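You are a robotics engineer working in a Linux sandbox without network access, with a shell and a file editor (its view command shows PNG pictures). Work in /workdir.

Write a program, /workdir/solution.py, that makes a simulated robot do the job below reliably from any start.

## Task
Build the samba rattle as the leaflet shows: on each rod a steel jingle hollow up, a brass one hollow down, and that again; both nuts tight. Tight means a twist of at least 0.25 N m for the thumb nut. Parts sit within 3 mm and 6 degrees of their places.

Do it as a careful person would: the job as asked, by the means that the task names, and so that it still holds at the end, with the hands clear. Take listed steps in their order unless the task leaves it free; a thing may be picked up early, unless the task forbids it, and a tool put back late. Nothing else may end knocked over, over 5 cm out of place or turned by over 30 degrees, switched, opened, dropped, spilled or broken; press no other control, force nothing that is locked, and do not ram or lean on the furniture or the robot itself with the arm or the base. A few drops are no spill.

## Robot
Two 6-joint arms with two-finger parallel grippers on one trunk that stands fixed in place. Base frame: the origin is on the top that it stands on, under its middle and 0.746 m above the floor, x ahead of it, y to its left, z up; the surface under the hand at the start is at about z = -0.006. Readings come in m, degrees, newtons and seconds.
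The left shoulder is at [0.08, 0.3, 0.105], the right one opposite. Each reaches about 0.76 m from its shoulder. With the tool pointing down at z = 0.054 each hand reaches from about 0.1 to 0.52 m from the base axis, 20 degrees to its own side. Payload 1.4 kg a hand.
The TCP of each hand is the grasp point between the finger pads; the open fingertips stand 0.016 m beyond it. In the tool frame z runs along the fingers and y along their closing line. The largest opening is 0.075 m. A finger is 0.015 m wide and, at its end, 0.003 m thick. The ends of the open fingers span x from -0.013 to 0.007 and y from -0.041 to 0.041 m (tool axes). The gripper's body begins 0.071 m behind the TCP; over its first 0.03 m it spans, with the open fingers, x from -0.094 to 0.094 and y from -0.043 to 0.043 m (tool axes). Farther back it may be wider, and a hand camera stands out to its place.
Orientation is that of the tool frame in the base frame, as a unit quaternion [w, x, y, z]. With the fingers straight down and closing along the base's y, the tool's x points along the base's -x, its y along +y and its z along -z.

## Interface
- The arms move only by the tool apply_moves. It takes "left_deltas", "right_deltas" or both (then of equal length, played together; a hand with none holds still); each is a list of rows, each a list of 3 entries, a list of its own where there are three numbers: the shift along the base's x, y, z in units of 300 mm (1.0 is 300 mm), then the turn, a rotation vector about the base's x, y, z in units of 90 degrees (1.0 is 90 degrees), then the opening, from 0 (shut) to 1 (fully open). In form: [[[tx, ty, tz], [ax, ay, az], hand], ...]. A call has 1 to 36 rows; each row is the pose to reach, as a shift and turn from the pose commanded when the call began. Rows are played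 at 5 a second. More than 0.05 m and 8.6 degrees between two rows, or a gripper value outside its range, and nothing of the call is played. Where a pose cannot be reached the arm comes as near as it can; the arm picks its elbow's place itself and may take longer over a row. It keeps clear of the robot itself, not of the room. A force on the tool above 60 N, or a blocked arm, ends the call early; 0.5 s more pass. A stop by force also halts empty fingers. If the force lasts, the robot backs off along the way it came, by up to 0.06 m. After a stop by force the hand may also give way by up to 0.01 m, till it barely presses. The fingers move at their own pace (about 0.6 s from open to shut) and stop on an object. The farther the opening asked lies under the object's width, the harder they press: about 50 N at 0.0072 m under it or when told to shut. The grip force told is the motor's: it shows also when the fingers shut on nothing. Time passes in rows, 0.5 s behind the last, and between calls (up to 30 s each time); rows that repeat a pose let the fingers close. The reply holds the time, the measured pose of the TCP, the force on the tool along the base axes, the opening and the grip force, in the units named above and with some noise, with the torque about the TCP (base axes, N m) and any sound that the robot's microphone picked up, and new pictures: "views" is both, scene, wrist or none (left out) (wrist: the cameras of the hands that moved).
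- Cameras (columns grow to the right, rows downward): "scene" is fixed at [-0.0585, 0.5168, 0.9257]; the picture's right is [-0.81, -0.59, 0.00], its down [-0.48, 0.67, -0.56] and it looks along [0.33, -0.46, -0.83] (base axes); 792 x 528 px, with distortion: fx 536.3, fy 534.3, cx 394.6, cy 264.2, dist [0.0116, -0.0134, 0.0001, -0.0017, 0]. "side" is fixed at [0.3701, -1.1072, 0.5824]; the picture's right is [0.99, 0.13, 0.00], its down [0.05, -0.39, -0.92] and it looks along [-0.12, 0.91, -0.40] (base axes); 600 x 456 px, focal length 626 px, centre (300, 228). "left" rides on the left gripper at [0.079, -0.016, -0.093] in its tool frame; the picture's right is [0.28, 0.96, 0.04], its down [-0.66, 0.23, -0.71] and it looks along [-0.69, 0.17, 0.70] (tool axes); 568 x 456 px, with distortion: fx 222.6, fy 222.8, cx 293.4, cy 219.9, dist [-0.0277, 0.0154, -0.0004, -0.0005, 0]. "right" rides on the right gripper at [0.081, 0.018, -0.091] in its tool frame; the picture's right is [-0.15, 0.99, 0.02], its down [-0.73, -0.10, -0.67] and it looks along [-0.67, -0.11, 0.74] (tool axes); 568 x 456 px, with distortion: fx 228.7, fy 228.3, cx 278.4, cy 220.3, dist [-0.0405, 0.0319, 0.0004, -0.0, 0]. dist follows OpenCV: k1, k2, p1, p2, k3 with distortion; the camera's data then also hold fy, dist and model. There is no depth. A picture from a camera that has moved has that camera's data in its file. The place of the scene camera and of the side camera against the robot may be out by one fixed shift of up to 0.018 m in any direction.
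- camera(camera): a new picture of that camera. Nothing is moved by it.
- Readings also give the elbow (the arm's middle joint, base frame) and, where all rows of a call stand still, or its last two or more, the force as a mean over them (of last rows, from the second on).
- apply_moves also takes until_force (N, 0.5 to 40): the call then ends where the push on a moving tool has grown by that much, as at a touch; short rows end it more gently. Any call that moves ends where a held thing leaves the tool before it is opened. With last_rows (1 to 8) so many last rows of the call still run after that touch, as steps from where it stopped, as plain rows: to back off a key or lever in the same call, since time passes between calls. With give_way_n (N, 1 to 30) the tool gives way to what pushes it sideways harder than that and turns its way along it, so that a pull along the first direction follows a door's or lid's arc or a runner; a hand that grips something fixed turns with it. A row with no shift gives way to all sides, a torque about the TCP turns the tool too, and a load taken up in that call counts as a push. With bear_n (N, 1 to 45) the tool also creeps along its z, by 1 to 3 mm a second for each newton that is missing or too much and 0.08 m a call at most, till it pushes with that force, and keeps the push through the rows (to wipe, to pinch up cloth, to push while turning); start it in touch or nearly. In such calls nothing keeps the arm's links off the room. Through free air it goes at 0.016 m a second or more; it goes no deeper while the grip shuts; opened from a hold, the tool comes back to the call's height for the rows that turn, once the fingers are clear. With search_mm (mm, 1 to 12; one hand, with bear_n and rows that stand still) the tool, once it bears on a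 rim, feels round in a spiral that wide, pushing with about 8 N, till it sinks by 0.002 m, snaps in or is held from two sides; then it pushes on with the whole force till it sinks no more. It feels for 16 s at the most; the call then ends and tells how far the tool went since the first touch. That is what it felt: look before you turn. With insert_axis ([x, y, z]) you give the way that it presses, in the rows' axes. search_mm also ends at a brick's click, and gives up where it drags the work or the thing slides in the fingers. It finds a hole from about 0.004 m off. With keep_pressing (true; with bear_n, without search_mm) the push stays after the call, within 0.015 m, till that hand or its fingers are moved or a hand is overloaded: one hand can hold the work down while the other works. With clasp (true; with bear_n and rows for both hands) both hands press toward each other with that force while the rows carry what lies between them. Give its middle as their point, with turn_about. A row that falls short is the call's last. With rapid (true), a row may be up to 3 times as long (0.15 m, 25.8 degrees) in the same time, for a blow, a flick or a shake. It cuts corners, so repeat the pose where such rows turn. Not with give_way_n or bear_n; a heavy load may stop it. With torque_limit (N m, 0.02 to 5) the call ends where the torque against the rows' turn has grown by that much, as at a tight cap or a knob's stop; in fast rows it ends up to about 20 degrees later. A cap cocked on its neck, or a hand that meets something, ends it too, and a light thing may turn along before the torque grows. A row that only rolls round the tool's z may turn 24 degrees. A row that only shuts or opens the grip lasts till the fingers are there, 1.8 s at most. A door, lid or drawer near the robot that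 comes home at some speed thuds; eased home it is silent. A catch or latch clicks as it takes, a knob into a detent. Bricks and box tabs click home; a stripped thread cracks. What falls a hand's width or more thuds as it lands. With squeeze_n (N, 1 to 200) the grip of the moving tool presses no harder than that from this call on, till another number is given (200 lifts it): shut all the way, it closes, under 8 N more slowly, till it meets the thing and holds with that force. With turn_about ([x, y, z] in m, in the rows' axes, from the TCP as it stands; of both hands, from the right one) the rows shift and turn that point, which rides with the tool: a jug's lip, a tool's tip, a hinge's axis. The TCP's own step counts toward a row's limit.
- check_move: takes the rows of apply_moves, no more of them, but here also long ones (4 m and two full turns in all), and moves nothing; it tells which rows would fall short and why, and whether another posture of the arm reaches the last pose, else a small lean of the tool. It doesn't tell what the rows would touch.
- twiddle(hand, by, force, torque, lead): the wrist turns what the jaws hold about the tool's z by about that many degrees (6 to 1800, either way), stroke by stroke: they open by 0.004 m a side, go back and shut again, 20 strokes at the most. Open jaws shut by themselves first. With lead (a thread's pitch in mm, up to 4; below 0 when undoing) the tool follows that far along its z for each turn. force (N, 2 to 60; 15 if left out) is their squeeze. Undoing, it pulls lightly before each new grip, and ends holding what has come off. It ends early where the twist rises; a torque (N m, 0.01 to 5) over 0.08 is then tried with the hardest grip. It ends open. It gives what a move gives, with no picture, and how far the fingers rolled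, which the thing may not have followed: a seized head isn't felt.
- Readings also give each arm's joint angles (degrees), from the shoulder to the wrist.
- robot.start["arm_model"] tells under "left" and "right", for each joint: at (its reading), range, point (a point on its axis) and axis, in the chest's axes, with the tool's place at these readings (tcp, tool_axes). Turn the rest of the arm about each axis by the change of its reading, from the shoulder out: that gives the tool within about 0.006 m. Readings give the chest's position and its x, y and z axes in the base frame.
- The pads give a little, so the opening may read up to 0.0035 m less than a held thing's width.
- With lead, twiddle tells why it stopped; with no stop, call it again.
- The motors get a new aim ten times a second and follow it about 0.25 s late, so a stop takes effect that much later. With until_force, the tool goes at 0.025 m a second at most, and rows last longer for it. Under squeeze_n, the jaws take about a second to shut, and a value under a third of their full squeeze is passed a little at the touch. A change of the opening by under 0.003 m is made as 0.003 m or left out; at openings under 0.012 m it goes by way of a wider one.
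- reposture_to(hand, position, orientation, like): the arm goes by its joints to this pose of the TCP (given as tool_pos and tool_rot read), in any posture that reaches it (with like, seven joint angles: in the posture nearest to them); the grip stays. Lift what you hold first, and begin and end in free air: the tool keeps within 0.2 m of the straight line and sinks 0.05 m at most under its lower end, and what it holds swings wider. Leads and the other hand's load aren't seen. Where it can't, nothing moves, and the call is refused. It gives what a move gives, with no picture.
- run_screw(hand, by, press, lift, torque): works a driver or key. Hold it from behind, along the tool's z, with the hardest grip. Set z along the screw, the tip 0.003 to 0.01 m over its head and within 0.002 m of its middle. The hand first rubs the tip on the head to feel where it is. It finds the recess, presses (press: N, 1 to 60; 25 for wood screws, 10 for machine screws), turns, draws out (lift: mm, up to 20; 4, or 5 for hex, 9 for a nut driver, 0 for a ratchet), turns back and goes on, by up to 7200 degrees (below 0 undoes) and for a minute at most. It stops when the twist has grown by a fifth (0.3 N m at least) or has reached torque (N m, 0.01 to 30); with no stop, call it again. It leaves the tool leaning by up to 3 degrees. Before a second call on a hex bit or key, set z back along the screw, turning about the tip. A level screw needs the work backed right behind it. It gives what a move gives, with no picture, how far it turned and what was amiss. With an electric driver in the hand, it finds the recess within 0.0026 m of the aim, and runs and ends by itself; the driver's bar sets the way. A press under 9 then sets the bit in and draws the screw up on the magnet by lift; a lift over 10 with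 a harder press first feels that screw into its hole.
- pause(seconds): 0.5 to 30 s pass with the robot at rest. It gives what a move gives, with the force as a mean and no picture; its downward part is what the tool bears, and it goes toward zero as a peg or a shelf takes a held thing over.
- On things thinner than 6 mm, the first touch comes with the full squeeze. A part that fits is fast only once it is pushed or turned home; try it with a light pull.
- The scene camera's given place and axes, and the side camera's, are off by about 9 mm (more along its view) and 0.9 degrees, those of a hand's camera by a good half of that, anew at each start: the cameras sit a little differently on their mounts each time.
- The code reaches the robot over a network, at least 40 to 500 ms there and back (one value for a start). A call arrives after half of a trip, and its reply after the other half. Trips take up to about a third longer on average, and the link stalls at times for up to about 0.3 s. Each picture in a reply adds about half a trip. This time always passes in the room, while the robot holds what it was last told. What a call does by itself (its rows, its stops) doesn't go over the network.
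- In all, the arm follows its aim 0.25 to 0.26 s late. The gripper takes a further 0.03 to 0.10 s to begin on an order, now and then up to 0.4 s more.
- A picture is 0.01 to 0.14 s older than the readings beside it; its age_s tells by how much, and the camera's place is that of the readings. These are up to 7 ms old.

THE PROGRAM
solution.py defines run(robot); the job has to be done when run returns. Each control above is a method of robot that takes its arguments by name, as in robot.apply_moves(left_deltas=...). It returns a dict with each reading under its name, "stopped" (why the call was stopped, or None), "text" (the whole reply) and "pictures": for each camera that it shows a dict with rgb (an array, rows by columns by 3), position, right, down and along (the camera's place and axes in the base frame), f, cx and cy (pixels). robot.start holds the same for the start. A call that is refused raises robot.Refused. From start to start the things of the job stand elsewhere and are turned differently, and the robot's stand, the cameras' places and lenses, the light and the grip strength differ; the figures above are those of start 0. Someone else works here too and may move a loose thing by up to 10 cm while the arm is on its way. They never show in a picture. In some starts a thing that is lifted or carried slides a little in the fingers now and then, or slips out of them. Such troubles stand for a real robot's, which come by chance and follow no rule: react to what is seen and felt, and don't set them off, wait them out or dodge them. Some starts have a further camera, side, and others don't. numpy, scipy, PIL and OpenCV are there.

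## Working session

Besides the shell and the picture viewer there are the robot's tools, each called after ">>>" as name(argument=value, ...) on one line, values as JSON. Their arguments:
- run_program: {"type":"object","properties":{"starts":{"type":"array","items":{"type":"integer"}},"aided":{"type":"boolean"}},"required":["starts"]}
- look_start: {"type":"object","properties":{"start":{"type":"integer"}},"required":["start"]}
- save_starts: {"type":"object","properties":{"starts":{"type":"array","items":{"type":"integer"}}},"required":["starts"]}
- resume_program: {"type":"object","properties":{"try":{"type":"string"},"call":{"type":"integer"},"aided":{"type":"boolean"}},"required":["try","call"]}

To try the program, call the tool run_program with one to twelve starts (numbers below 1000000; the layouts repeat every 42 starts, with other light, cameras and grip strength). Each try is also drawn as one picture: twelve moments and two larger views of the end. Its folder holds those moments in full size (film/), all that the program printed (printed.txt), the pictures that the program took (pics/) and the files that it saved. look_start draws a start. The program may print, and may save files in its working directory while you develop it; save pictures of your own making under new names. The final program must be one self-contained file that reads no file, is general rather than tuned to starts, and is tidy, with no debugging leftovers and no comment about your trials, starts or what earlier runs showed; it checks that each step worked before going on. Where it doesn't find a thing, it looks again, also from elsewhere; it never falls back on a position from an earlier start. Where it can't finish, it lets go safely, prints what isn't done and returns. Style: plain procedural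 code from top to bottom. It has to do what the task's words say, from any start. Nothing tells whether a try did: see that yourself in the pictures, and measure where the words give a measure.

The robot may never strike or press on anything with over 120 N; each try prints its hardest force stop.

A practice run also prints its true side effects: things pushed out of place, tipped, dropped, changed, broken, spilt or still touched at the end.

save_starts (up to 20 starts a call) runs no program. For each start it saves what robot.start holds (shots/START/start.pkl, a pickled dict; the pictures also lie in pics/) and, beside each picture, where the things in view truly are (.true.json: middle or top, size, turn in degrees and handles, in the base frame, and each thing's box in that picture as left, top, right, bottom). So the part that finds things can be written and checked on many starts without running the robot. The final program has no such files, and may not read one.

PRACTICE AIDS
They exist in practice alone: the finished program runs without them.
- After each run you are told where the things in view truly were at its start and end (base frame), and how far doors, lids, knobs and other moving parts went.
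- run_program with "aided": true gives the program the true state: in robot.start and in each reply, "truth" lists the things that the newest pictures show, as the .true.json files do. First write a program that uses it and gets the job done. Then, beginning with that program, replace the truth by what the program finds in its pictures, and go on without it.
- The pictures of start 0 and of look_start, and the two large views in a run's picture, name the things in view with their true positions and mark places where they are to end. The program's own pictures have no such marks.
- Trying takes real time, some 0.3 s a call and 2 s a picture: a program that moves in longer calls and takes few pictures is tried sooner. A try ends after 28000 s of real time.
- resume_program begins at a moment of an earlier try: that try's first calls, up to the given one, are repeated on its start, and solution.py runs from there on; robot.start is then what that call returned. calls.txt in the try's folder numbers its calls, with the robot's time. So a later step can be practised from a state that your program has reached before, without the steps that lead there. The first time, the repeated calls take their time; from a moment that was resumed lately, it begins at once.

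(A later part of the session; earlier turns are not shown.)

```bash
cd /workdir && sed -n 267,273p runs/015_start0/notes.txt; sed -n 315,319p runs/015_start0/notes.txt; sed -n 360,365p runs/015_start0/notes.txt; python3 dev/sk.py runs/015_start0 3 0.8 274 279 343 346 410 414
```

```text
271 PLAN brass 56 right (24, 0.0, 0.0)
274 part [-1.81  0.78  0.82 -0.06 -0.54 -0.15] 0.89
276 nudge [-0.   -0.38  0.   -0.   -0.    0.  ] [-0.07 -0.15  0.25 -0.21 -0.07 -0.06] [ 0.   -0.5   0.66 -0.56  0.   -0.01]
277 nudge [ 0.  -0.5  0.  -0.  -0.   0. ] [-0.03 -0.78  0.   -0.2  -0.01 -0.03] [ 0.   -0.45  0.59 -0.51  0.   -0.01]
279 part [ 0.92  0.23 -0.37  0.1  -1.44  0.49] 0.33
279 TROUBLE it is not where it was
279 checkpoint
340 PLAN brass 56 right (24, 0.07, 0.07)
343 part [-1.85  1.26  1.27  0.67 -2.28 -0.66] 0.79
346 part [-0.49  0.13 -0.19 -0.17 -0.93  0.23] 0.26
346 TROUBLE it is not where it was
346 checkpoint
407 PLAN brass 56 right (24, 0.07, 0.54)
410 part [-2.12 -0.37  0.42  0.46 -1.    0.15] 0.7
412 nudge [ 0.   -0.38  0.   -0.33  0.    0.  ] [-0.03 -0.11  0.08 -0.73  0.02  0.  ] [-0.1  -0.21  0.49 -0.41 -0.16 -0.22]
414 part [-0.3   0.01  0.23  0.24 -0.5   0.33] 0.31
414 TROUBLE it is not where it was
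414 checkpointTraceback (most recent call last):
  File "/workdir/dev/sk.py", line 15, in <module>
    R=Replay(sys.argv[1]);cols=int(sys.argv[2]);sc=float(sys.argv[3]);A=sys.argv[4:];crop=None;shop=getshop(R)
  File "/workdir/dev/replay.py", line 11, in __init__
    s.dir=f'/workdir/runs/{run}';s.L=pickle.load(open(s.dir+'/log.pkl','rb'));s.i=0
                                                 ~~~~^^^^^^^^^^^^^^^^^^^^^^^
FileNotFoundError: [Errno 2] No such file or directory: '/workdir/runs/runs/015_start0/log.pkl'
```

```bash
cd /workdir && python3 dev/sk.py 015_start0 3 0.8 274 279 343 346 410 414; sed -n 1130,1166p runs/015_start3/notes.txt | cut -c1-200
```

```text
1279 frame [-0.42 -2.35  0.32 -0.03 -0.02  0.23] 0.27
1279 on pin [ -0.08   1.4    4.4   -0.16  -0.49 -11.53] 0.91
1280 nudge [ 0.    0.34  0.   -0.22 -0.    0.  ] [-0.03  0.14  0.02 -0.61 -0.01 -0.01] [ 0.01  0.15 -0.02  0.04 -0.   -0.13]
1281 nudge [ 0.    0.24  0.    0.35 -0.    0.  ] [ 0.01  0.77 -0.03  0.53  0.01  0.  ] [ 0.01  0.14 -0.02  0.04 -0.   -0.12]
1282 nudge [ 0.   -0.51  0.   -0.   -0.    0.  ] [-0.1  -0.55  0.02 -0.14 -0.02  0.01] [ 0.01  0.12 -0.01  0.03 -0.   -0.11]
1284 wind 3 True -0.1 0.07 [-0.5, 1.3, 9.0] [-1.0, -3.4, 0.7] 24.0
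1286 wind 180 True 0.7 0.07 [-0.1, -1.4, 8.0] [2.6, 0.6, 2.8] 24.0
1290 frame [ 0.15  0.11  0.28 -0.02 -0.02 -0.04] 0.27
1290 on pin [-0.1   1.33  4.24 -0.02  0.64 -1.21] 0.88
1292 wind 3 True 0.3 0.1 [-0.2, 0.1, 8.1] [0.0, -0.4, 1.8] 24.0
1294 wind 180 True 1.4 0.03 [1.0, 1.6, 9.4] [0.9, -1.6, 2.8] 24.0
1298 frame [-0.11 -0.07  0.11  0.   -0.   -0.08] 0.27
1298 on pin [-0.13  1.52  3.76 -0.3  -0.22 -9.53] 0.91
1299 nudge [0.   0.   0.   0.33 0.   0.  ] [-0.07  0.01  0.01  0.38 -0.08 -0.09] [ 0.01 -0.16 -0.01  0.02 -0.   -0.31]
1301 wind 3 True 1.0 0.04 [0.1, -0.3, 9.1] [-1.0, -1.1, 3.2] 24.0
1303 wind 180 True 0.9 0.01 [0.1, 1.0, 6.1] [1.8, 0.0, 3.5] 23.6
1307 frame [ 0.41  0.28  0.14  0.   -0.02 -0.2 ] 0.27
1307 on pin [-0.16  1.5   2.96  0.13  0.18 -9.27] 0.86
1308 nudge [-0.    0.64  0.   -0.   -0.    0.  ] [-0.04  0.53  0.2  -0.03  0.04 -0.16] [ 0.01 -0.04 -0.01  0.02 -0.   -0.37]
1309 nudge [ 0.   -0.    0.   -0.27 -0.    0.  ] [-0.01 -0.09  0.04 -0.39 -0.04 -0.05] [ 0.01 -0.03 -0.01  0.02 -0.   -0.33]
1311 wind 3 True 0.9 0.03 [-0.3, 0.1, 8.8] [-0.9, -0.1, 1.8] 23.6
1313 wind 180 True 0.8 0.04 [1.1, 0.6, 7.1] [2.5, -0.1, 3.3] 23.6
1317 frame [-0.36  0.04  0.03  0.01 -0.01  0.3 ] 0.26
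1317 on pin [-0.03  0.99  3.2  -1.07 -0.63 -8.7 ] 0.93
1319 wind 3 True 0.5 0.01 [1.1, 0.2, 6.1] [-0.1, -0.9, 3.1] 23.2
1321 wind 180 True 0.7 0.07 [-0.3, 0.6, 6.9] [1.5, 0.3, 4.3] 23.2
1325 frame [ 0.17 -0.27  0.08  0.01 -0.   -0.2 ] 0.23
1325 on pin [-0.11  1.63  2.56 -0.54 -0.4  -7.1 ] 0.86
1327 wind 3 True 0.9 0.04 [-0.4, -0.8, 7.6] [-1.9, -0.7, 2.3] 23.2
1329 wind 180 True 1.2 0.11 [0.3, 1.0, 6.5] [3.0, 1.8, 1.9] 23.2
1333 frame [-0.14  3.09  0.39 -0.04 -0.02 -0.06] 0.25
1333 on pin [-0.53 -0.25  0.07  1.68  1.87 -5.65] 0.93
1334 nudge [ 0.    0.9   0.   -0.35 -0.66  0.  ] [ 0.04  0.5   0.32 -0.64 -0.96  0.01] [ 0.12  0.2  -0.   -0.04 -0.   -0.22]
1336 wind 3 True 0.4 0.06 [0.9, 0.6, 7.2] [-1.3, -2.0, 2.2] 23.2
1337 !! apply_moves stopped in row 5 (right hand): the torque grew by the amount asked; the commanded pose is now the measured one []
1337 wind 23 False 156.6 -0.1 [0.7, 0.2, 0.6] [0.8, -0.6, 0.6] 23.2
1338 wind 26 True 2.0 0.16 [-0.1, -0.6, 0.2] [-0.7, 0.0, 1.5] 23.2
```

View /tmp/a.png

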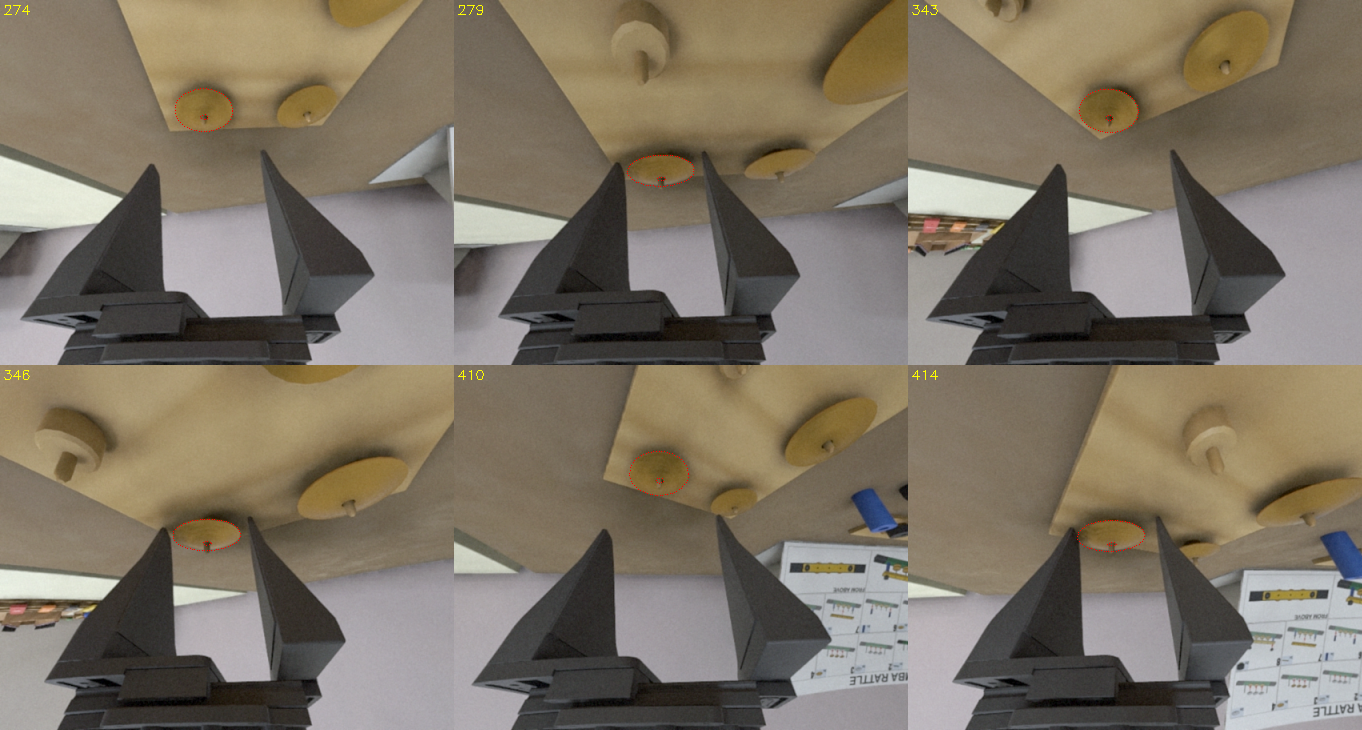

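```bash
cd /workdir && sed -n 351,775p runs/015_start4/notes.txt | grep -E "sunk|gripped" | cut -c1-150; sed -n 360,420p runs/015_start4/notes.txt | cut -c1-140; python3 dev/sk.py 015_start4 3 0.8 465-486
```

```text
462 gripped 41.0 45.5 [1.91 0.   7.83]
494 sunk [1.4  0.46 0.69] [1.7, 0.8, 3.8]
505 sunk [-2.28  0.48  0.67] [-2.7, -3.2, -0.4]
532 sunk [-1.93  0.42  0.76] [-4.9, -4.9, -0.5]
570 sunk [-1.09  1.95  0.76] [2.2, 3.0, 2.7]
608 sunk [ 4.72  0.66 -2.75] [-3.2, -3.4, 0.0]
642 sunk [ 1.61 -0.83  2.18] [-2.7, -2.2, 0.8]
650 sunk [-6.32  1.7   2.35] [2.2, 1.8, 4.1]
684 sunk [-3.29  2.01  0.6 ] [-2.9, -4.0, 2.0]
717 sunk [-3.19  2.26  3.27] [0.4, 0.8, 3.2]
751 sunk [-2.33  2.65  2.11] [-2.6, -2.4, -0.5]
787 sunk [-15.81   1.84  -0.78] [2.3, 2.3, 7.3]
803 sunk [ 0.54  0.46 -1.45] [-1.3, -1.2, 0.8]
841 sunk [-2.94 -1.42  1.08] [1.0, 0.0, 2.1]
462 gripped 41.0 45.5 [1.91 0.   7.83]
467 held [-4.19 -0.42  8.04 -0.42  4.37  0.28] 6.1 0.47
467 frame [-1.08 -0.24  0.06 -0.01  0.03 -0.28] 0.27
469 held [-2.84 -0.59  9.25 -0.23  0.32  0.16] 3.8 0.43
469 frame [-0.9  -0.71  0.21  0.01  0.    0.04] 0.24
469 miss [ 3.11 -0.48 -3.59] -0.0
471 held [-2.1  -0.76  6.88 -1.02 -0.44  0.62] 4.7 0.38
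471 frame [ 0.49  0.8  -0.02 -0.   -0.    0.2 ] 0.2
471 miss [-0.87  2.4  -1.87] -0.0
474 nudge [-0.   -0.35  0.    0.   -0.65  0.  ] [-0.05 -0.02 -0.06  0.17 -0.61 -0.  ] [-0.02 -0.21 -0.03  0.06 -0.32 -0.19]
475 nudge [ 0.  -0.3  0.  -0.  -0.   0. ] [-0.09  0.04 -0.59  0.59 -0.01 -0.1 ] [-0.01 -0.54 -0.02 -0.1  -0.29 -0.17]
476 nudge [ 0.    0.    0.   -0.19 -0.    0.  ] [-0.03  0.09 -0.73  0.06  0.01  0.  ] [-0.01 -0.49  0.13 -0.36 -0.26 -0.15]
477 nudge [-0.    0.3   0.    0.27 -0.    0.  ] [ 0.    0.15 -0.2   0.63 -0.    0.06] [-0.01 -0.34  0.11 -0.32 -0.23 -0.14]
478 nudge [-0.    0.26  0.   -0.22 -0.    0.  ] [ 0.11  0.25 -0.29 -0.52 -0.1   0.02] [-0.01 -0.3   0.1  -0.29 -0.21 -0.12]
479 nudge [0.   0.16 0.   0.46 0.   0.  ] [-0.02  0.03  0.61  0.    0.04 -0.  ] [-0.01 -0.18  0.07  0.17 -0.19 -0.11]
480 held [-3.77 -1.23 10.2  -1.1   0.28  0.69] 4.7 0.46
480 frame [-0.25  1.01 -0.16 -0.02  0.01 -0.04] 0.23
480 miss [ 1.09 -2.08  3.2 ] -0.0
481 nudge [ 0.   -0.49  0.    0.34  0.72  0.  ] [-0.08  0.01 -0.81  1.45  0.43 -0.07] [-0.01 -0.68  0.3  -0.07  0.1  -0.1 ]
482 nudge [ 0.   -0.    0.   -0.49  0.36  0.  ] [ 0.06 -0.01 -0.29 -0.39  0.71  0.03] [-0.01 -0.61  0.27 -0.17  0.09 -0.09]
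483 nudge [ 0.    0.    0.    0.06 -0.33  0.  ] [-0.06 -0.04  0.31  0.37 -0.29 -0.03] [-0.01 -0.55  0.25 -0.16  0.04 -0.08]
484 nudge [ 0.   -0.    0.   -0.49 -0.18  0.  ] [-0.02  0.   -0.19 -0.58 -0.28 -0.02] [-0.01 -0.5   0.22 -0.14  0.03 -0.07]
485 nudge [0.   0.   0.   0.18 0.11 0.  ] [-0.05 -0.02  0.29  0.31  0.29 -0.01] [-0.01 -0.45  0.2  -0.13  0.03 -0.07]
486 nudge [-0.   -0.14  0.   -0.29 -0.    0.  ] [ 0.04 -0.03 -0.46 -0.26 -0.02  0.01] [-0.01 -0.56  0.18 -0.15  0.03 -0.06]
487 nudge [-0.    0.12  0.    0.26 -0.    0.  ] [-0.06 -0.29  1.   -0.1   0.02  0.02] [-0.   -0.14 -0.24  0.21  0.03 -0.05]
488 nudge [-0.   -0.    0.   -0.34 -0.08  0.  ] [ 0.01  0.12 -0.85  0.25 -0.02 -0.01] [-0.   -0.13  0.03 -0.38 -0.03 -0.05]
489 held [-3.81 -1.24 10.56 -1.24  0.82  0.77] 3.5 0.45
489 frame [-0.27  0.29  0.03 -0.02  0.    0.14] 0.26
489 miss [-0.66 -0.14 -1.94] -0.0
490 nudge [-0.    0.23  0.    0.09 -0.14  0.  ] [ 0.06  0.04  0.85 -0.13 -0.06  0.01] [-0.    0.06 -0.24 -0.16 -0.11 -0.04]
491 nudge [ 0.   -0.24  0.   -0.42 -0.17  0.  ] [ 0.01 -0.1  -1.15 -0.04 -0.24 -0.01] [-0.   -0.08  0.33 -0.54 -0.1  -0.04]
492 nudge [0.   0.38 0.   0.43 0.08 0.  ] [-0.03  0.11  0.48  0.07  0.15  0.01] [-0.    0.2   0.3  -0.18 -0.09 -0.03]
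494 held [-2.06 -0.87  8.02 -0.85  0.28  0.56] 4.1 0.38
494 frame [ 0.3  -1.05 -0.45 -0.04 -0.   -0.21] 0.23
494 sunk [1.4  0.46 0.69] [1.7, 0.8, 3.8]
496 held [-2.62 -0.94  8.71 -0.15 -0.1   0.15] 4.3 0.48
496 frame [-0.72  2.32 -0.4  -0.02 -0.    0.09] 0.24
496 miss [-0.72  3.99  3.86] -0.0
499 nudge [-0.   -0.42  0.    0.06 -0.    0.  ] [ 0.01  0.22 -1.31  1.27  0.01  0.01] [ 0.16 -0.9   0.9  -0.5  -0.06  0.15]
500 nudge [-0.    0.    0.   -0.32 -0.    0.  ] [-0.12 -0.14  0.6  -1.07 -0.    0.01] [ 0.14 -0.81  0.81 -0.45 -0.06  0.13]
501 nudge [ 0.   -0.21  0.    0.32 -0.    0.  ] [ 0.02 -0.48  0.82  0.01 -0.02 -0.02] [ 0.13 -0.73  0.57 -0.14 -0.05  0.12]
502 nudge [-0.   -0.15  0.   -0.21 -0.    0.  ] [ 0.05 -0.71  1.08 -0.93  0.    0.01] [ 0.11 -0.66  0.07 -0.12 -0.05  0.11]
503 held [-1.94 -0.96  7.43 -0.14  0.28  0.17] 4.1 0.41
503 frame [ 0.76 -0.51 -0.3  -0.02 -0.   -0.05] 0.25
503 miss [ 0.16  0.56 -0.68] -0.0
505 held [-1.81 -0.72  7.   -0.59 -0.28  0.44] 4.9 0.43
505 frame [ 0.56 -1.53  0.01 -0.01 -0.    0.07] 0.25
505 sunk [-2.28  0.48  0.67] [-2.7, -3.2, -0.4]
507 held [-2.04 -0.63  7.53  0.09 -0.69  0.04] 5.0 0.38
507 frame [-0.22  1.23 -0.17 -0.02 -0.    0.06] 0.25
507 miss [ 0.8  -1.7  -5.79] -0.0
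508 nudge [0.   0.57 0.   0.18 0.57 0.  ] [ 0.01  1.74 -3.1   2.37  0.54 -0.02] [ 0.1  -0.67  0.9  -0.9  -0.02  0.1 ]
509 nudge [ 0.    0.46  0.   -0.25  0.15  0.  ] [-0.01  0.44  0.01 -1.03  0.25 -0.07] [ 0.09 -0.6   0.81 -0.81 -0.01  0.09]
511 nudge [ 0.   -0.55  0.    0.56  0.31  0.  ] [ 0.14 -1.18  1.57 -0.4   0.49  0.1 ] [ 0.04 -0.7  -0.26  0.24 -0.2   0.07]
512 nudge [ 0.   -0.16  0.   -0.12 -0.    0.  ] [ 0.09 -0.39 -0.48 -0.04  0.    0.01] [ 0.04 -0.63 -0.23  0.16 -0.18  0.06]
513 nudge [-0.    0.47  0.    0.26 -0.    0.  ] [ 0.01 -0.02 -0.04  0.66 -0.01  0.01] [ 0.03 -0.14 -0.21  0.15 -0.16  0.06]
514 nudge [ 0.    0.51  0.   -0.33 -0.    0.  ] [ 0.03  1.31 -1.8   0.48 -0.   -0.02] [ 0.03 -0.13  0.9  -0.66 -0.14  0.05]
515 nudge [-0.    0.17  0.    0.42 -0.    0.  ] [-0.04  0.06  0.75 -0.2  -0.    0.01] [ 0.03 -0.02  0.73 -0.05 -0.13  0.05]
516 held [-3.15 -0.83  9.32 -0.44 -0.61  0.35] 4.5 0.43
516 frame [-0.84  0.06  0.1  -0.02  0.    0.1 ] 0.26
516 miss [-0.34 -1.66  3.49] -0.0
```

View /tmp/a.png

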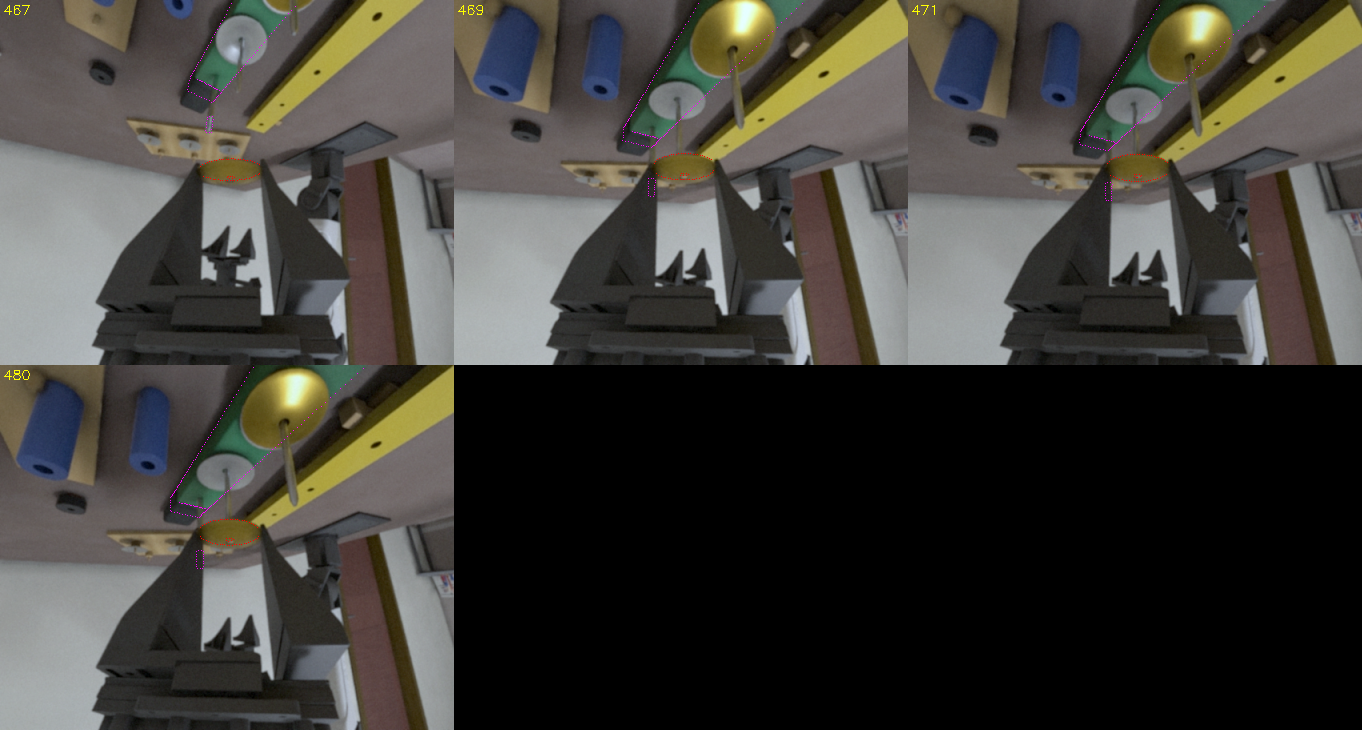

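```bash
cd /workdir && cat > dev/stat.py <<'E'
import re,sys,glob,numpy as np
np.set_printoptions(precision=1,suppress=True,linewidth=200,sign=' ',floatmode='fixed')
def vec(l,k=0): return np.array([float(x) for x in re.findall(r'\[([^\]]*)\]',l)[k].replace(',',' ').split()])
def jobs(d):
    J=[];j=None
    for l in open(d+'/notes.txt'):
        w=l.split()
        if w[1]=='PLAN': j=dict(run=d.split('/')[-1],call=int(w[0]),kind=w[2],x=w[3],side=w[4],pitch=int(w[5].strip('(,')),L=[]);J.append(j)
        elif w[1] in('STROKE','hold'): j=None
        elif j: j['L'].append(l)
    return J
def get(j,k): return [l for l in j['L'] if l.split(None,1)[1].startswith(k)]
if __name__=='__main__':
  for d in sorted(sum([glob.glob('/workdir/runs/'+a+'*') for a in sys.argv[1:]],[])):
    for j in jobs(d):
        s=get(j,'sunk');h=get(j,'held');o=get(j,'on pin');t=get(j,'TROUBLE');f=get(j,'frame')
        if not s: continue
        H=np.array([vec(l) for l in h])
        print(j['run'][9:],j['call'],j['kind'],j['x'],j['side'][0],j['pitch'],'n',len(s),vec(s[-1])[:2],'held',np.median(H[:5,[0,1,2,4]],0),np.median(H[-3:,[0,2,4]],0),'fs',min(float(l.split()[-1]) for l in f),'on',*( (vec(o[0])[2].round(1),o[0].split()[-1]) if o else ()),*[l.split(None,2)[2].strip() for l in t])
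E
python3 dev/stat.py 015
```

```text
0 55 steel 56 l 0 n 1 [ 1.0  0.4] held [-1.4  0.3  0.8  0.0] [-1.4  0.8  0.0] fs 0.6 on 2.2 0.8
0 85 steel 0 l 0 n 1 [ 1.2 -0.2] held [-0.1  0.3  0.4  0.7] [-0.2  0.5  0.6] fs 0.54 on 1.1 0.77
0 115 steel -56 l 0 n 1 [ 0.8  0.6] held [-0.3 -0.0 -0.6  0.8] [-0.3 -0.4  0.4] fs 0.39 on 3.2 0.64
0 139 brass 0 r 12 n 4 [ 0.5 -0.9] held [-1.6 -0.5  3.2  9.1] [-0.4 -0.6  1.5] fs 0.35 on 2.2 0.58
0 242 brass -56 r 6 n 1 [ 0.7 -0.2] held [-1.2 -0.1  0.1  0.5] [-1.1  0.1  0.5] fs 0.33 on 0.7 0.88
1 55 steel 0 l 0 n 1 [ 0.6 -0.1] held [-0.0 -0.1 -0.4  1.1] [ 0.2 -0.7  1.4] fs 0.65 on 1.2 0.83
1 83 steel 56 l 0 n 1 [-0.0 -0.0] held [-0.2  0.1 -0.3  1.2] [-0.3 -0.3  1.1] fs 0.39 on 3.4 0.79
1 116 steel -56 l 6 n 1 [-0.3  0.1] held [-1.2  0.4  0.9  0.8] [-1.1  1.0  0.9] fs 0.51 on 1.0 0.91
1 144 brass -56 r 6 n 1 [ 0.1  0.3] held [-1.6 -0.3  0.7  4.9] [-1.6  0.4  5.9] fs 0.23 on 2.1 0.79
1 177 brass 0 r 12 n 1 [ 0.3  0.0] held [-2.0 -0.2  0.0  0.5] [-1.9 -0.1  0.6] fs 0.23 on 2.8 0.9
1 203 brass 56 r 18 n 2 [-0.1  1.4] held [-0.4 -0.2  0.3 -5.6] [-0.6  0.7 -5.4] fs 0.14 on 1.1 0.72
1 260 steel 0 l 0 n 3 [ 1.2  0.0] held [-0.7  0.2  0.1  0.7] [-0.6  0.0 -1.1] fs 0.43 on 0.8 0.88
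1 322 steel 56 l 0 n 1 [ 0.2  0.1] held [-2.4  0.2  0.1  1.3] [-2.5  0.1  1.3] fs 0.4 on 2.4 0.79
1 351 steel -56 l 6 n 1 [-0.4  0.5] held [-1.0  0.2  1.1  0.7] [-1.0  1.1  0.7] fs 0.46 on 1.0 0.87
1 392 brass -56 r 6 n 1 [-0.2  0.0] held [-3.1 -0.3  1.2 -1.1] [-3.0  1.2 -1.5] fs 0.27 on 1.1 0.49
1 426 brass 0 r 12 n 3 [ 0.6  0.5] held [-0.8 -0.2  0.7  1.1] [-0.9  1.1  1.0] fs 0.19 on -1.1 0.57
2 55 steel -56 l 0 n 1 [-0.2  0.1] held [ 0.6 -0.2 -0.9  1.3] [ 0.6 -1.0  1.3] fs 0.46 on 1.8 0.92
2 93 steel 0 l 0 n 1 [ 1.7 -0.7] held [ 0.6 -0.2 -1.2  1.4] [ 0.9 -1.6  1.4] fs 0.51 on 2.1 0.75
2 139 steel 56 l 0 n 1 [ 1.2  0.0] held [-0.4 -0.0  0.2  1.0] [-0.4  0.3  0.6] fs 0.36 on 2.7 0.81
2 167 brass 0 r 12 n 1 [ 0.2 -0.4] held [-0.9 -0.2  0.3  1.3] [-0.8  0.2  1.3] fs 0.3 on 1.0 0.88
2 190 brass -56 r 0 n 1 [ 1.0 -0.3] held [-1.2 -0.4  1.2 -0.8] [-1.4  1.3 -1.0] fs 0.41 on 1.1 0.69
2 238 brass 56 r 18 n 3 [ 1.2 -0.0] held [-4.3  0.0  1.9  0.3] [-3.5  0.6  0.3] fs 0.29 on 1.4 0.84
2 327 steel 56 l 0 n 1 [ 1.3 -0.4] held [-0.4  0.0  0.0  0.3] [-0.5  0.1  0.3] fs 0.41 on 1.0 0.82
2 354 steel -56 l 0 n 1 [ 0.2  0.7] held [-0.1 -0.2 -0.7  1.6] [ 0.0 -0.8  1.4] fs 0.22 on 1.9 0.79
2 379 steel 0 l 6 n 1 [ 1.2  0.6] held [-0.4  0.0 -0.5  0.6] [-0.4 -0.5  0.7] fs 0.42 on 1.2 0.89
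2 404 brass 0 r 12 n 1 [ 0.6 -0.1] held [-0.4 -0.2  0.4  1.3] [-0.4  0.3  1.4] fs 0.27 on 1.1 0.54
2 438 brass -56 r 6 n 1 [-0.0 -0.1] held [ 0.2 -0.3  0.1  1.0] [ 0.2  0.1  1.2] fs 0.19 on 4.2 0.65
2 460 brass 56 r 18 n 1 [ 3.3  1.2] held [-2.4 -0.4  3.9  7.3] [-3.6  5.0  9.0] fs 0.2 on -0.2 0.46
2 495 sleeve -106 r 6 n 1 [ 0.8  0.3] held [-0.9 -0.3  0.5  0.1] [-0.8  0.4  0.1] fs 0.21 on 3.5 0.82
2 526 sleeve 106 l 0 n 1 [ 1.3 -0.0] held [-1.3  0.2  0.6  0.1] [-1.1  0.5  0.1] fs 0.28 on 4.9 0.74
2 578 rail 0 r 12 n 1 [ 0.9 -0.9] held [ 0.1 -0.3  0.1 -0.3] [ 0.3  0.0 -0.3] fs 0.0 on the frame is not where it was it was not found it was not found it was not found
3 55 steel 56 l 0 n 1 [ 0.3 -0.1] held [-0.1  0.1  0.4  1.0] [-0.1  0.3  1.4] fs 0.32 on 3.2 0.73
3 83 steel -56 l 12 n 1 [-1.1  0.1] held [-0.5  0.3  0.6  1.0] [-0.4  0.5  0.9] fs 0.3 on 1.4 0.83
3 132 steel 0 l 6 n 4 [-1.7  0.6] held [ 0.0  0.1 -0.6  1.6] [-0.2 -0.4  1.3] fs 0.25 on 3.2 0.79
3 214 brass 0 r 0 n 1 [ 0.8 -0.3] held [-1.0 -0.1  0.8  0.9] [-0.9  0.7  0.9] fs 0.39 on 1.3 0.76
3 239 brass -56 r 6 n 1 [ 0.7 -0.3] held [-0.5 -0.0  0.0  0.2] [-0.5  0.0  0.3] fs 0.33 on 3.2 0.88
3 277 brass 56 r 0 n 1 [ 1.5 -0.1] held [ 0.2  0.0 -0.3  1.7] [ 0.0 -0.2  1.7] fs 0.31 on 2.2 0.85
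3 316 steel 56 l 0 n 3 [ 1.5 -0.3] held [-0.3  0.2  0.0  0.9] [-0.3 -0.1  1.1] fs 0.24 on 0.6 0.76
3 369 steel 0 l 6 n 3 [-0.6  0.6] held [-0.7  0.3  0.3  1.6] [-0.6  0.3  1.4] fs 0.19 on 0.2 0.78
3 412 steel -56 l 12 n 3 [-0.6  0.1] held [-0.4  0.2 -0.4  1.2] [-0.3 -0.5  1.2] fs 0.18 on -0.8 0.87
3 460 brass 0 r 0 n 1 [ 1.4 -0.3] held [-0.5 -0.1  0.6  0.9] [-0.3  0.5  0.9] fs 0.35 on 2.2 0.69
3 488 brass -56 r 0 n 1 [ 0.9 -0.1] held [ 0.1  0.0 -0.3  0.7] [ 0.1 -0.3  0.7] fs 0.27 on 0.3 0.57
3 525 brass 56 r 6 n 3 [ 2.7 -0.0] held [ 0.1  0.1 -0.5  1.3] [-0.1 -0.3  1.2] fs 0.3 on 2.0 0.64
3 598 sleeve -106 r 6 n 1 [ 1.2 -0.3] held [ 0.2 -0.2 -0.3 -0.6] [ 0.4 -0.5 -0.8] fs 0.24 on 1.3 0.82
3 628 sleeve 106 r 18 n 5 [ 1.5  0.1] held [-4.2 -0.5  4.2  8.3] [-4.5  5.2  7.5] fs 0.24 on 2.6 0.83
3 729 rail 0 l 6 n 13 [-4.7 -1.1] held [-0.3  0.2  0.2  0.1] [ 0.2 -0.1 -0.8] fs 0.21 on it did not go on
3 963 rail 0 r 0 n 3 [ 2.3 -0.8] held [-0.1 -0.1  0.0 -0.3] [ 0.2 -0.0 -2.6] fs 0.13 on 0.2 0.81
3 1014 nut 106 r 12 n 1 [ 0.7  0.0] held [-0.3 -0.1  0.2 -0.2] [-0.3  0.1 -0.2] fs 0.17 on 7.6 0.92
3 1041 nut -106 r 0 n 1 [ 0.0 -0.3] held [-0.3 -0.0  0.2 -0.4] [-0.3  0.3 -0.9] fs 0.13 on 7.2 0.91
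4 55 steel 0 l 0 n 1 [ 0.4 -0.2] held [-0.1  0.0 -0.2  0.5] [ 0.1 -0.3  0.4] fs 0.6 on 1.8 0.61
4 82 steel 56 l 6 n 1 [ 1.6  0.4] held [-0.8  0.2  0.8  0.1] [-1.0  0.9  0.1] fs 0.52 on 1.2 0.64
4 109 steel -56 l 0 n 1 [ 0.8  0.7] held [-0.3  0.2  0.1  1.1] [-0.4  0.2  0.9] fs 0.27 on 0.3 0.53
4 157 brass -56 r 6 n 1 [ 0.3  0.7] held [-1.0 -0.4  0.5 -0.6] [-1.2  0.7 -1.0] fs 0.21 on -0.4 0.68
4 199 brass 0 r 12 n 2 [ 1.6 -1.3] held [-3.2 -0.2  0.9 -0.6] [-2.8  0.4 -0.5] fs 0.14 on 0.3 0.77
4 447 brass 56 r 30 n 13 [-2.9 -1.4] held [-3.8 -0.8  9.2  0.3] [-1.9  5.9 -2.1] fs 0.2 on it did not go on
5 55 steel 0 l 0 n 1 [ 0.1  0.0] held [-0.1  0.1 -0.2  0.7] [-0.1 -0.2  0.6] fs 0.59 on 1.4 0.8
5 83 steel 56 l 0 n 2 [ 1.5 -0.0] held [-0.6  0.2  0.3  1.3] [-0.8  0.5  1.1] fs 0.58 on 1.1 0.76
5 116 steel -56 l 6 n 1 [-0.3  0.8] held [-0.4  0.2  0.0  1.4] [-0.3 -0.0  1.3] fs 0.46 on 2.2 0.65
5 149 brass -56 r 12 n 1 [ 0.5  0.2] held [-0.1 -0.1 -0.3  1.2] [ 0.7 -1.1  1.2] fs 0.27 on 1.1 0.83
5 183 brass 0 r 18 n 13 [-2.7 -0.7] held [-0.3 -0.1 -0.1  2.5] [ 0.5 -3.1 31.4] fs 0.17 on it did not go on
5 603 brass 0 r 6 n 1 [ 0.9  0.7] held [ 0.4 -0.1 -0.2 -0.2] [ 0.5 -0.5  0.2] fs 0.23 on -0.4 0.83
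5 651 brass 56 r 18 n 1 [-0.9 -0.7] held [-1.3 -0.3  0.5  0.2] [-1.5  1.2 -0.2] fs 0.36 on 0.2 0.83
5 695 steel 56 l 0 n 1 [ 2.1  0.1] held [ 0.3  0.1 -0.4  1.2] [ 0.4 -0.7  1.2] fs 0.46 on 1.0 0.71
5 727 steel 0 l 0 n 1 [ 1.6 -0.2] held [-0.7  0.0 -1.5  1.7] [-0.7 -1.5  0.8] fs 0.47 on 2.1 0.69
5 784 steel -56 l 0 n 2 [-0.6  1.3] held [-0.5  0.0 -0.8  0.6] [ 0.4 -2.3  1.2] fs 0.17 on -0.1 0.52
5 879 brass -56 r 0 n 1 [ 1.4  0.0] held [-0.9 -0.1  0.0 -1.1] [-0.9  0.0 -0.6] fs 0.22 on 0.5 0.59
5 909 brass 0 r 6 n 1 [ 1.9  0.5] held [ 0.6 -0.1 -0.6  1.3] [ 0.5 -0.5  1.2] fs 0.19 on 1.8 0.84
5 945 brass 56 l 12 n 1 [ 1.3 -0.4] held [-2.0  0.4  1.2  0.1] [-1.9  1.0  0.1] fs 0.44 on 2.0 0.75
5 987 sleeve 106 l 0 n 1 [ 0.9 -0.7] held [-1.0  0.2  1.4  0.5] [-1.1  1.6  0.6] fs 0.44 on 1.8 0.82
5 1018 sleeve -106 l 12 n 2 [ 0.9 -0.8] held [-4.8  0.6  3.6 -3.2] [-12.9  11.7  10.2] fs 0.32 on -3.2 0.16
5 1114 rail 0 r 12 n 1 [ 0.3 -0.4] held [-0.1 -0.3 -0.1 -0.1] [-0.1 -0.2 -0.2] fs 0.16 on -1.5 0.82
5 1162 nut -106 r 0 n 1 [ 0.0  0.1] held [-0.5 -0.1 -0.1  0.5] [-0.6 -0.1  0.5] fs 0.11 on 6.6 0.89
5 1204 nut 106 l 0 n 2 [ 0.7  0.4] held [-0.3 -0.2 -0.6  4.1] [-1.0  0.4  0.5] fs 0.28 on 6.5 0.9
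```

```bash
cd /workdir && cat > dev/n.sh <<'E'
#!/bin/bash
# n.sh run from to [pattern]
awk -v a=$2 -v b=$3 '$1>=a && $1<=b' /workdir/runs/$1/notes.txt | grep -E "${4:-.}" | grep -v nudge | cut -c1-${5:-130}
E
chmod +x dev/n.sh; dev/n.sh 015_start5 183 260; dev/n.sh 015_start5 260 610 "sunk|find frame|TROU|!!"; python3 dev/sk.py 015_start5 3 1.5 130,60,430,300 200-260
```

```text
183 frame [-1.21  0.71 -0.67 -0.11 -0.02  0.04] 0.27
183 on pin [-0.87 -0.84  1.14  0.56  0.88 -0.03] 0.83
183 PLAN brass 0 right (18, 0.0, 0.0)
186 part [ 0.06  0.48  0.64  0.18 -0.8  -0.01] 0.81
192 part [-1.82  0.56  0.5  -0.35 -0.25 -0.03] 0.77
201 gripped 42.7 58.6 [1.05 0.   7.05]
205 held [-0.35  0.09 -0.1   0.35  0.29 -0.1 ] 7.2 0.82
205 frame [ 1.17 -0.41  0.04  0.02  0.03 -0.57] 0.23
207 held [-0.05 -0.05 -0.51  0.87  0.23 -0.23] 1.1 0.89
207 frame [-0.27  2.13 -0.48 -0.08  0.02 -0.33] 0.22
207 miss [ 2.21  3.87 -8.32] 0.0
216 held [ 0.02  0.11 -0.71  0.76  2.78 -0.13] 3.1 0.62
216 frame [ 0.49  0.53  0.39  0.02 -0.   -0.28] 0.23
216 miss [ 0.45 -0.3  -3.32] 0.0
225 held [-0.67 -0.17  0.43  0.61  2.55 -0.04] 2.6 0.8
225 frame [ 1.51  1.39  0.61  0.01 -0.    0.18] 0.25
225 miss [ 0.7   0.9  -2.87] 0.0
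234 held [-0.75 -0.15  0.48  0.65  2.81 -0.01] 2.4 0.72
234 frame [ 0.35 -0.47  0.43  0.02 -0.    0.03] 0.24
234 miss [-0.2  -1.13 -2.22] 0.0
244 held [-1.32 -0.43  0.36  0.81 11.78  0.02] 10.3 0.43
244 frame [ 0.16  0.75  0.59  0.01  0.   -0.02] 0.25
244 sunk [-5.57  1.02 -4.49] [-1.0, 0.5, 5.8]
246 held [-0.21 -0.61  1.24 -0.66 15.92  0.8 ] 14.4 0.56
246 frame [ 1.87  3.47  0.63  0.02 -0.    0.02] 0.2
246 miss [-2.84 -0.16 -1.3 ] 0.0
255 held [-2.57 -0.77  4.23 -1.85 24.99  1.51] 24.1 0.56
255 frame [ 0.17  0.91  0.42  0.02 -0.    0.11] 0.2
255 miss [-1.18 -1.07  2.24] 0.0
283 sunk [-3.4  -0.71 -2.91] [1.7, 1.5, 6.8]
308 sunk [-2.88 -0.93 -2.22] [0.1, 0.2, 1.2]
340 sunk [-2.78 -0.22  1.86] [-0.8, -0.6, 1.7]
367 sunk [-3.45 -0.63  3.36] [-1.5, -1.3, 0.8]
395 sunk [-0.58  0.77  3.36] [-0.5, -0.5, 3.5]
408 sunk [-3.94 -0.69  3.  ] [-0.5, -1.1, 1.7]
435 sunk [-4.12 -0.66  3.4 ] [-4.5, -5.0, -0.1]
442 sunk [-3.41 -0.27  2.87] [-1.9, -2.9, 0.5]
471 sunk [3.27 2.53 3.35] [-1.7, -1.8, 1.0]
492 sunk [-6.    0.21  1.09] [-1.5, -1.8, 1.0]
516 sunk [-5.98 -0.7  -1.16] [-0.5, -2.0, 3.8]
533 sunk [-2.72 -0.73  2.7 ] [-1.1, -0.4, 2.2]
534 TROUBLE it did not go on
541 !! apply_moves stopped in row 10 (right hand): the force on the tool changed by as much as was asked; the commanded pose now l
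603 find frame [317.55  37.88  -0.6 ] 0 0.45
```

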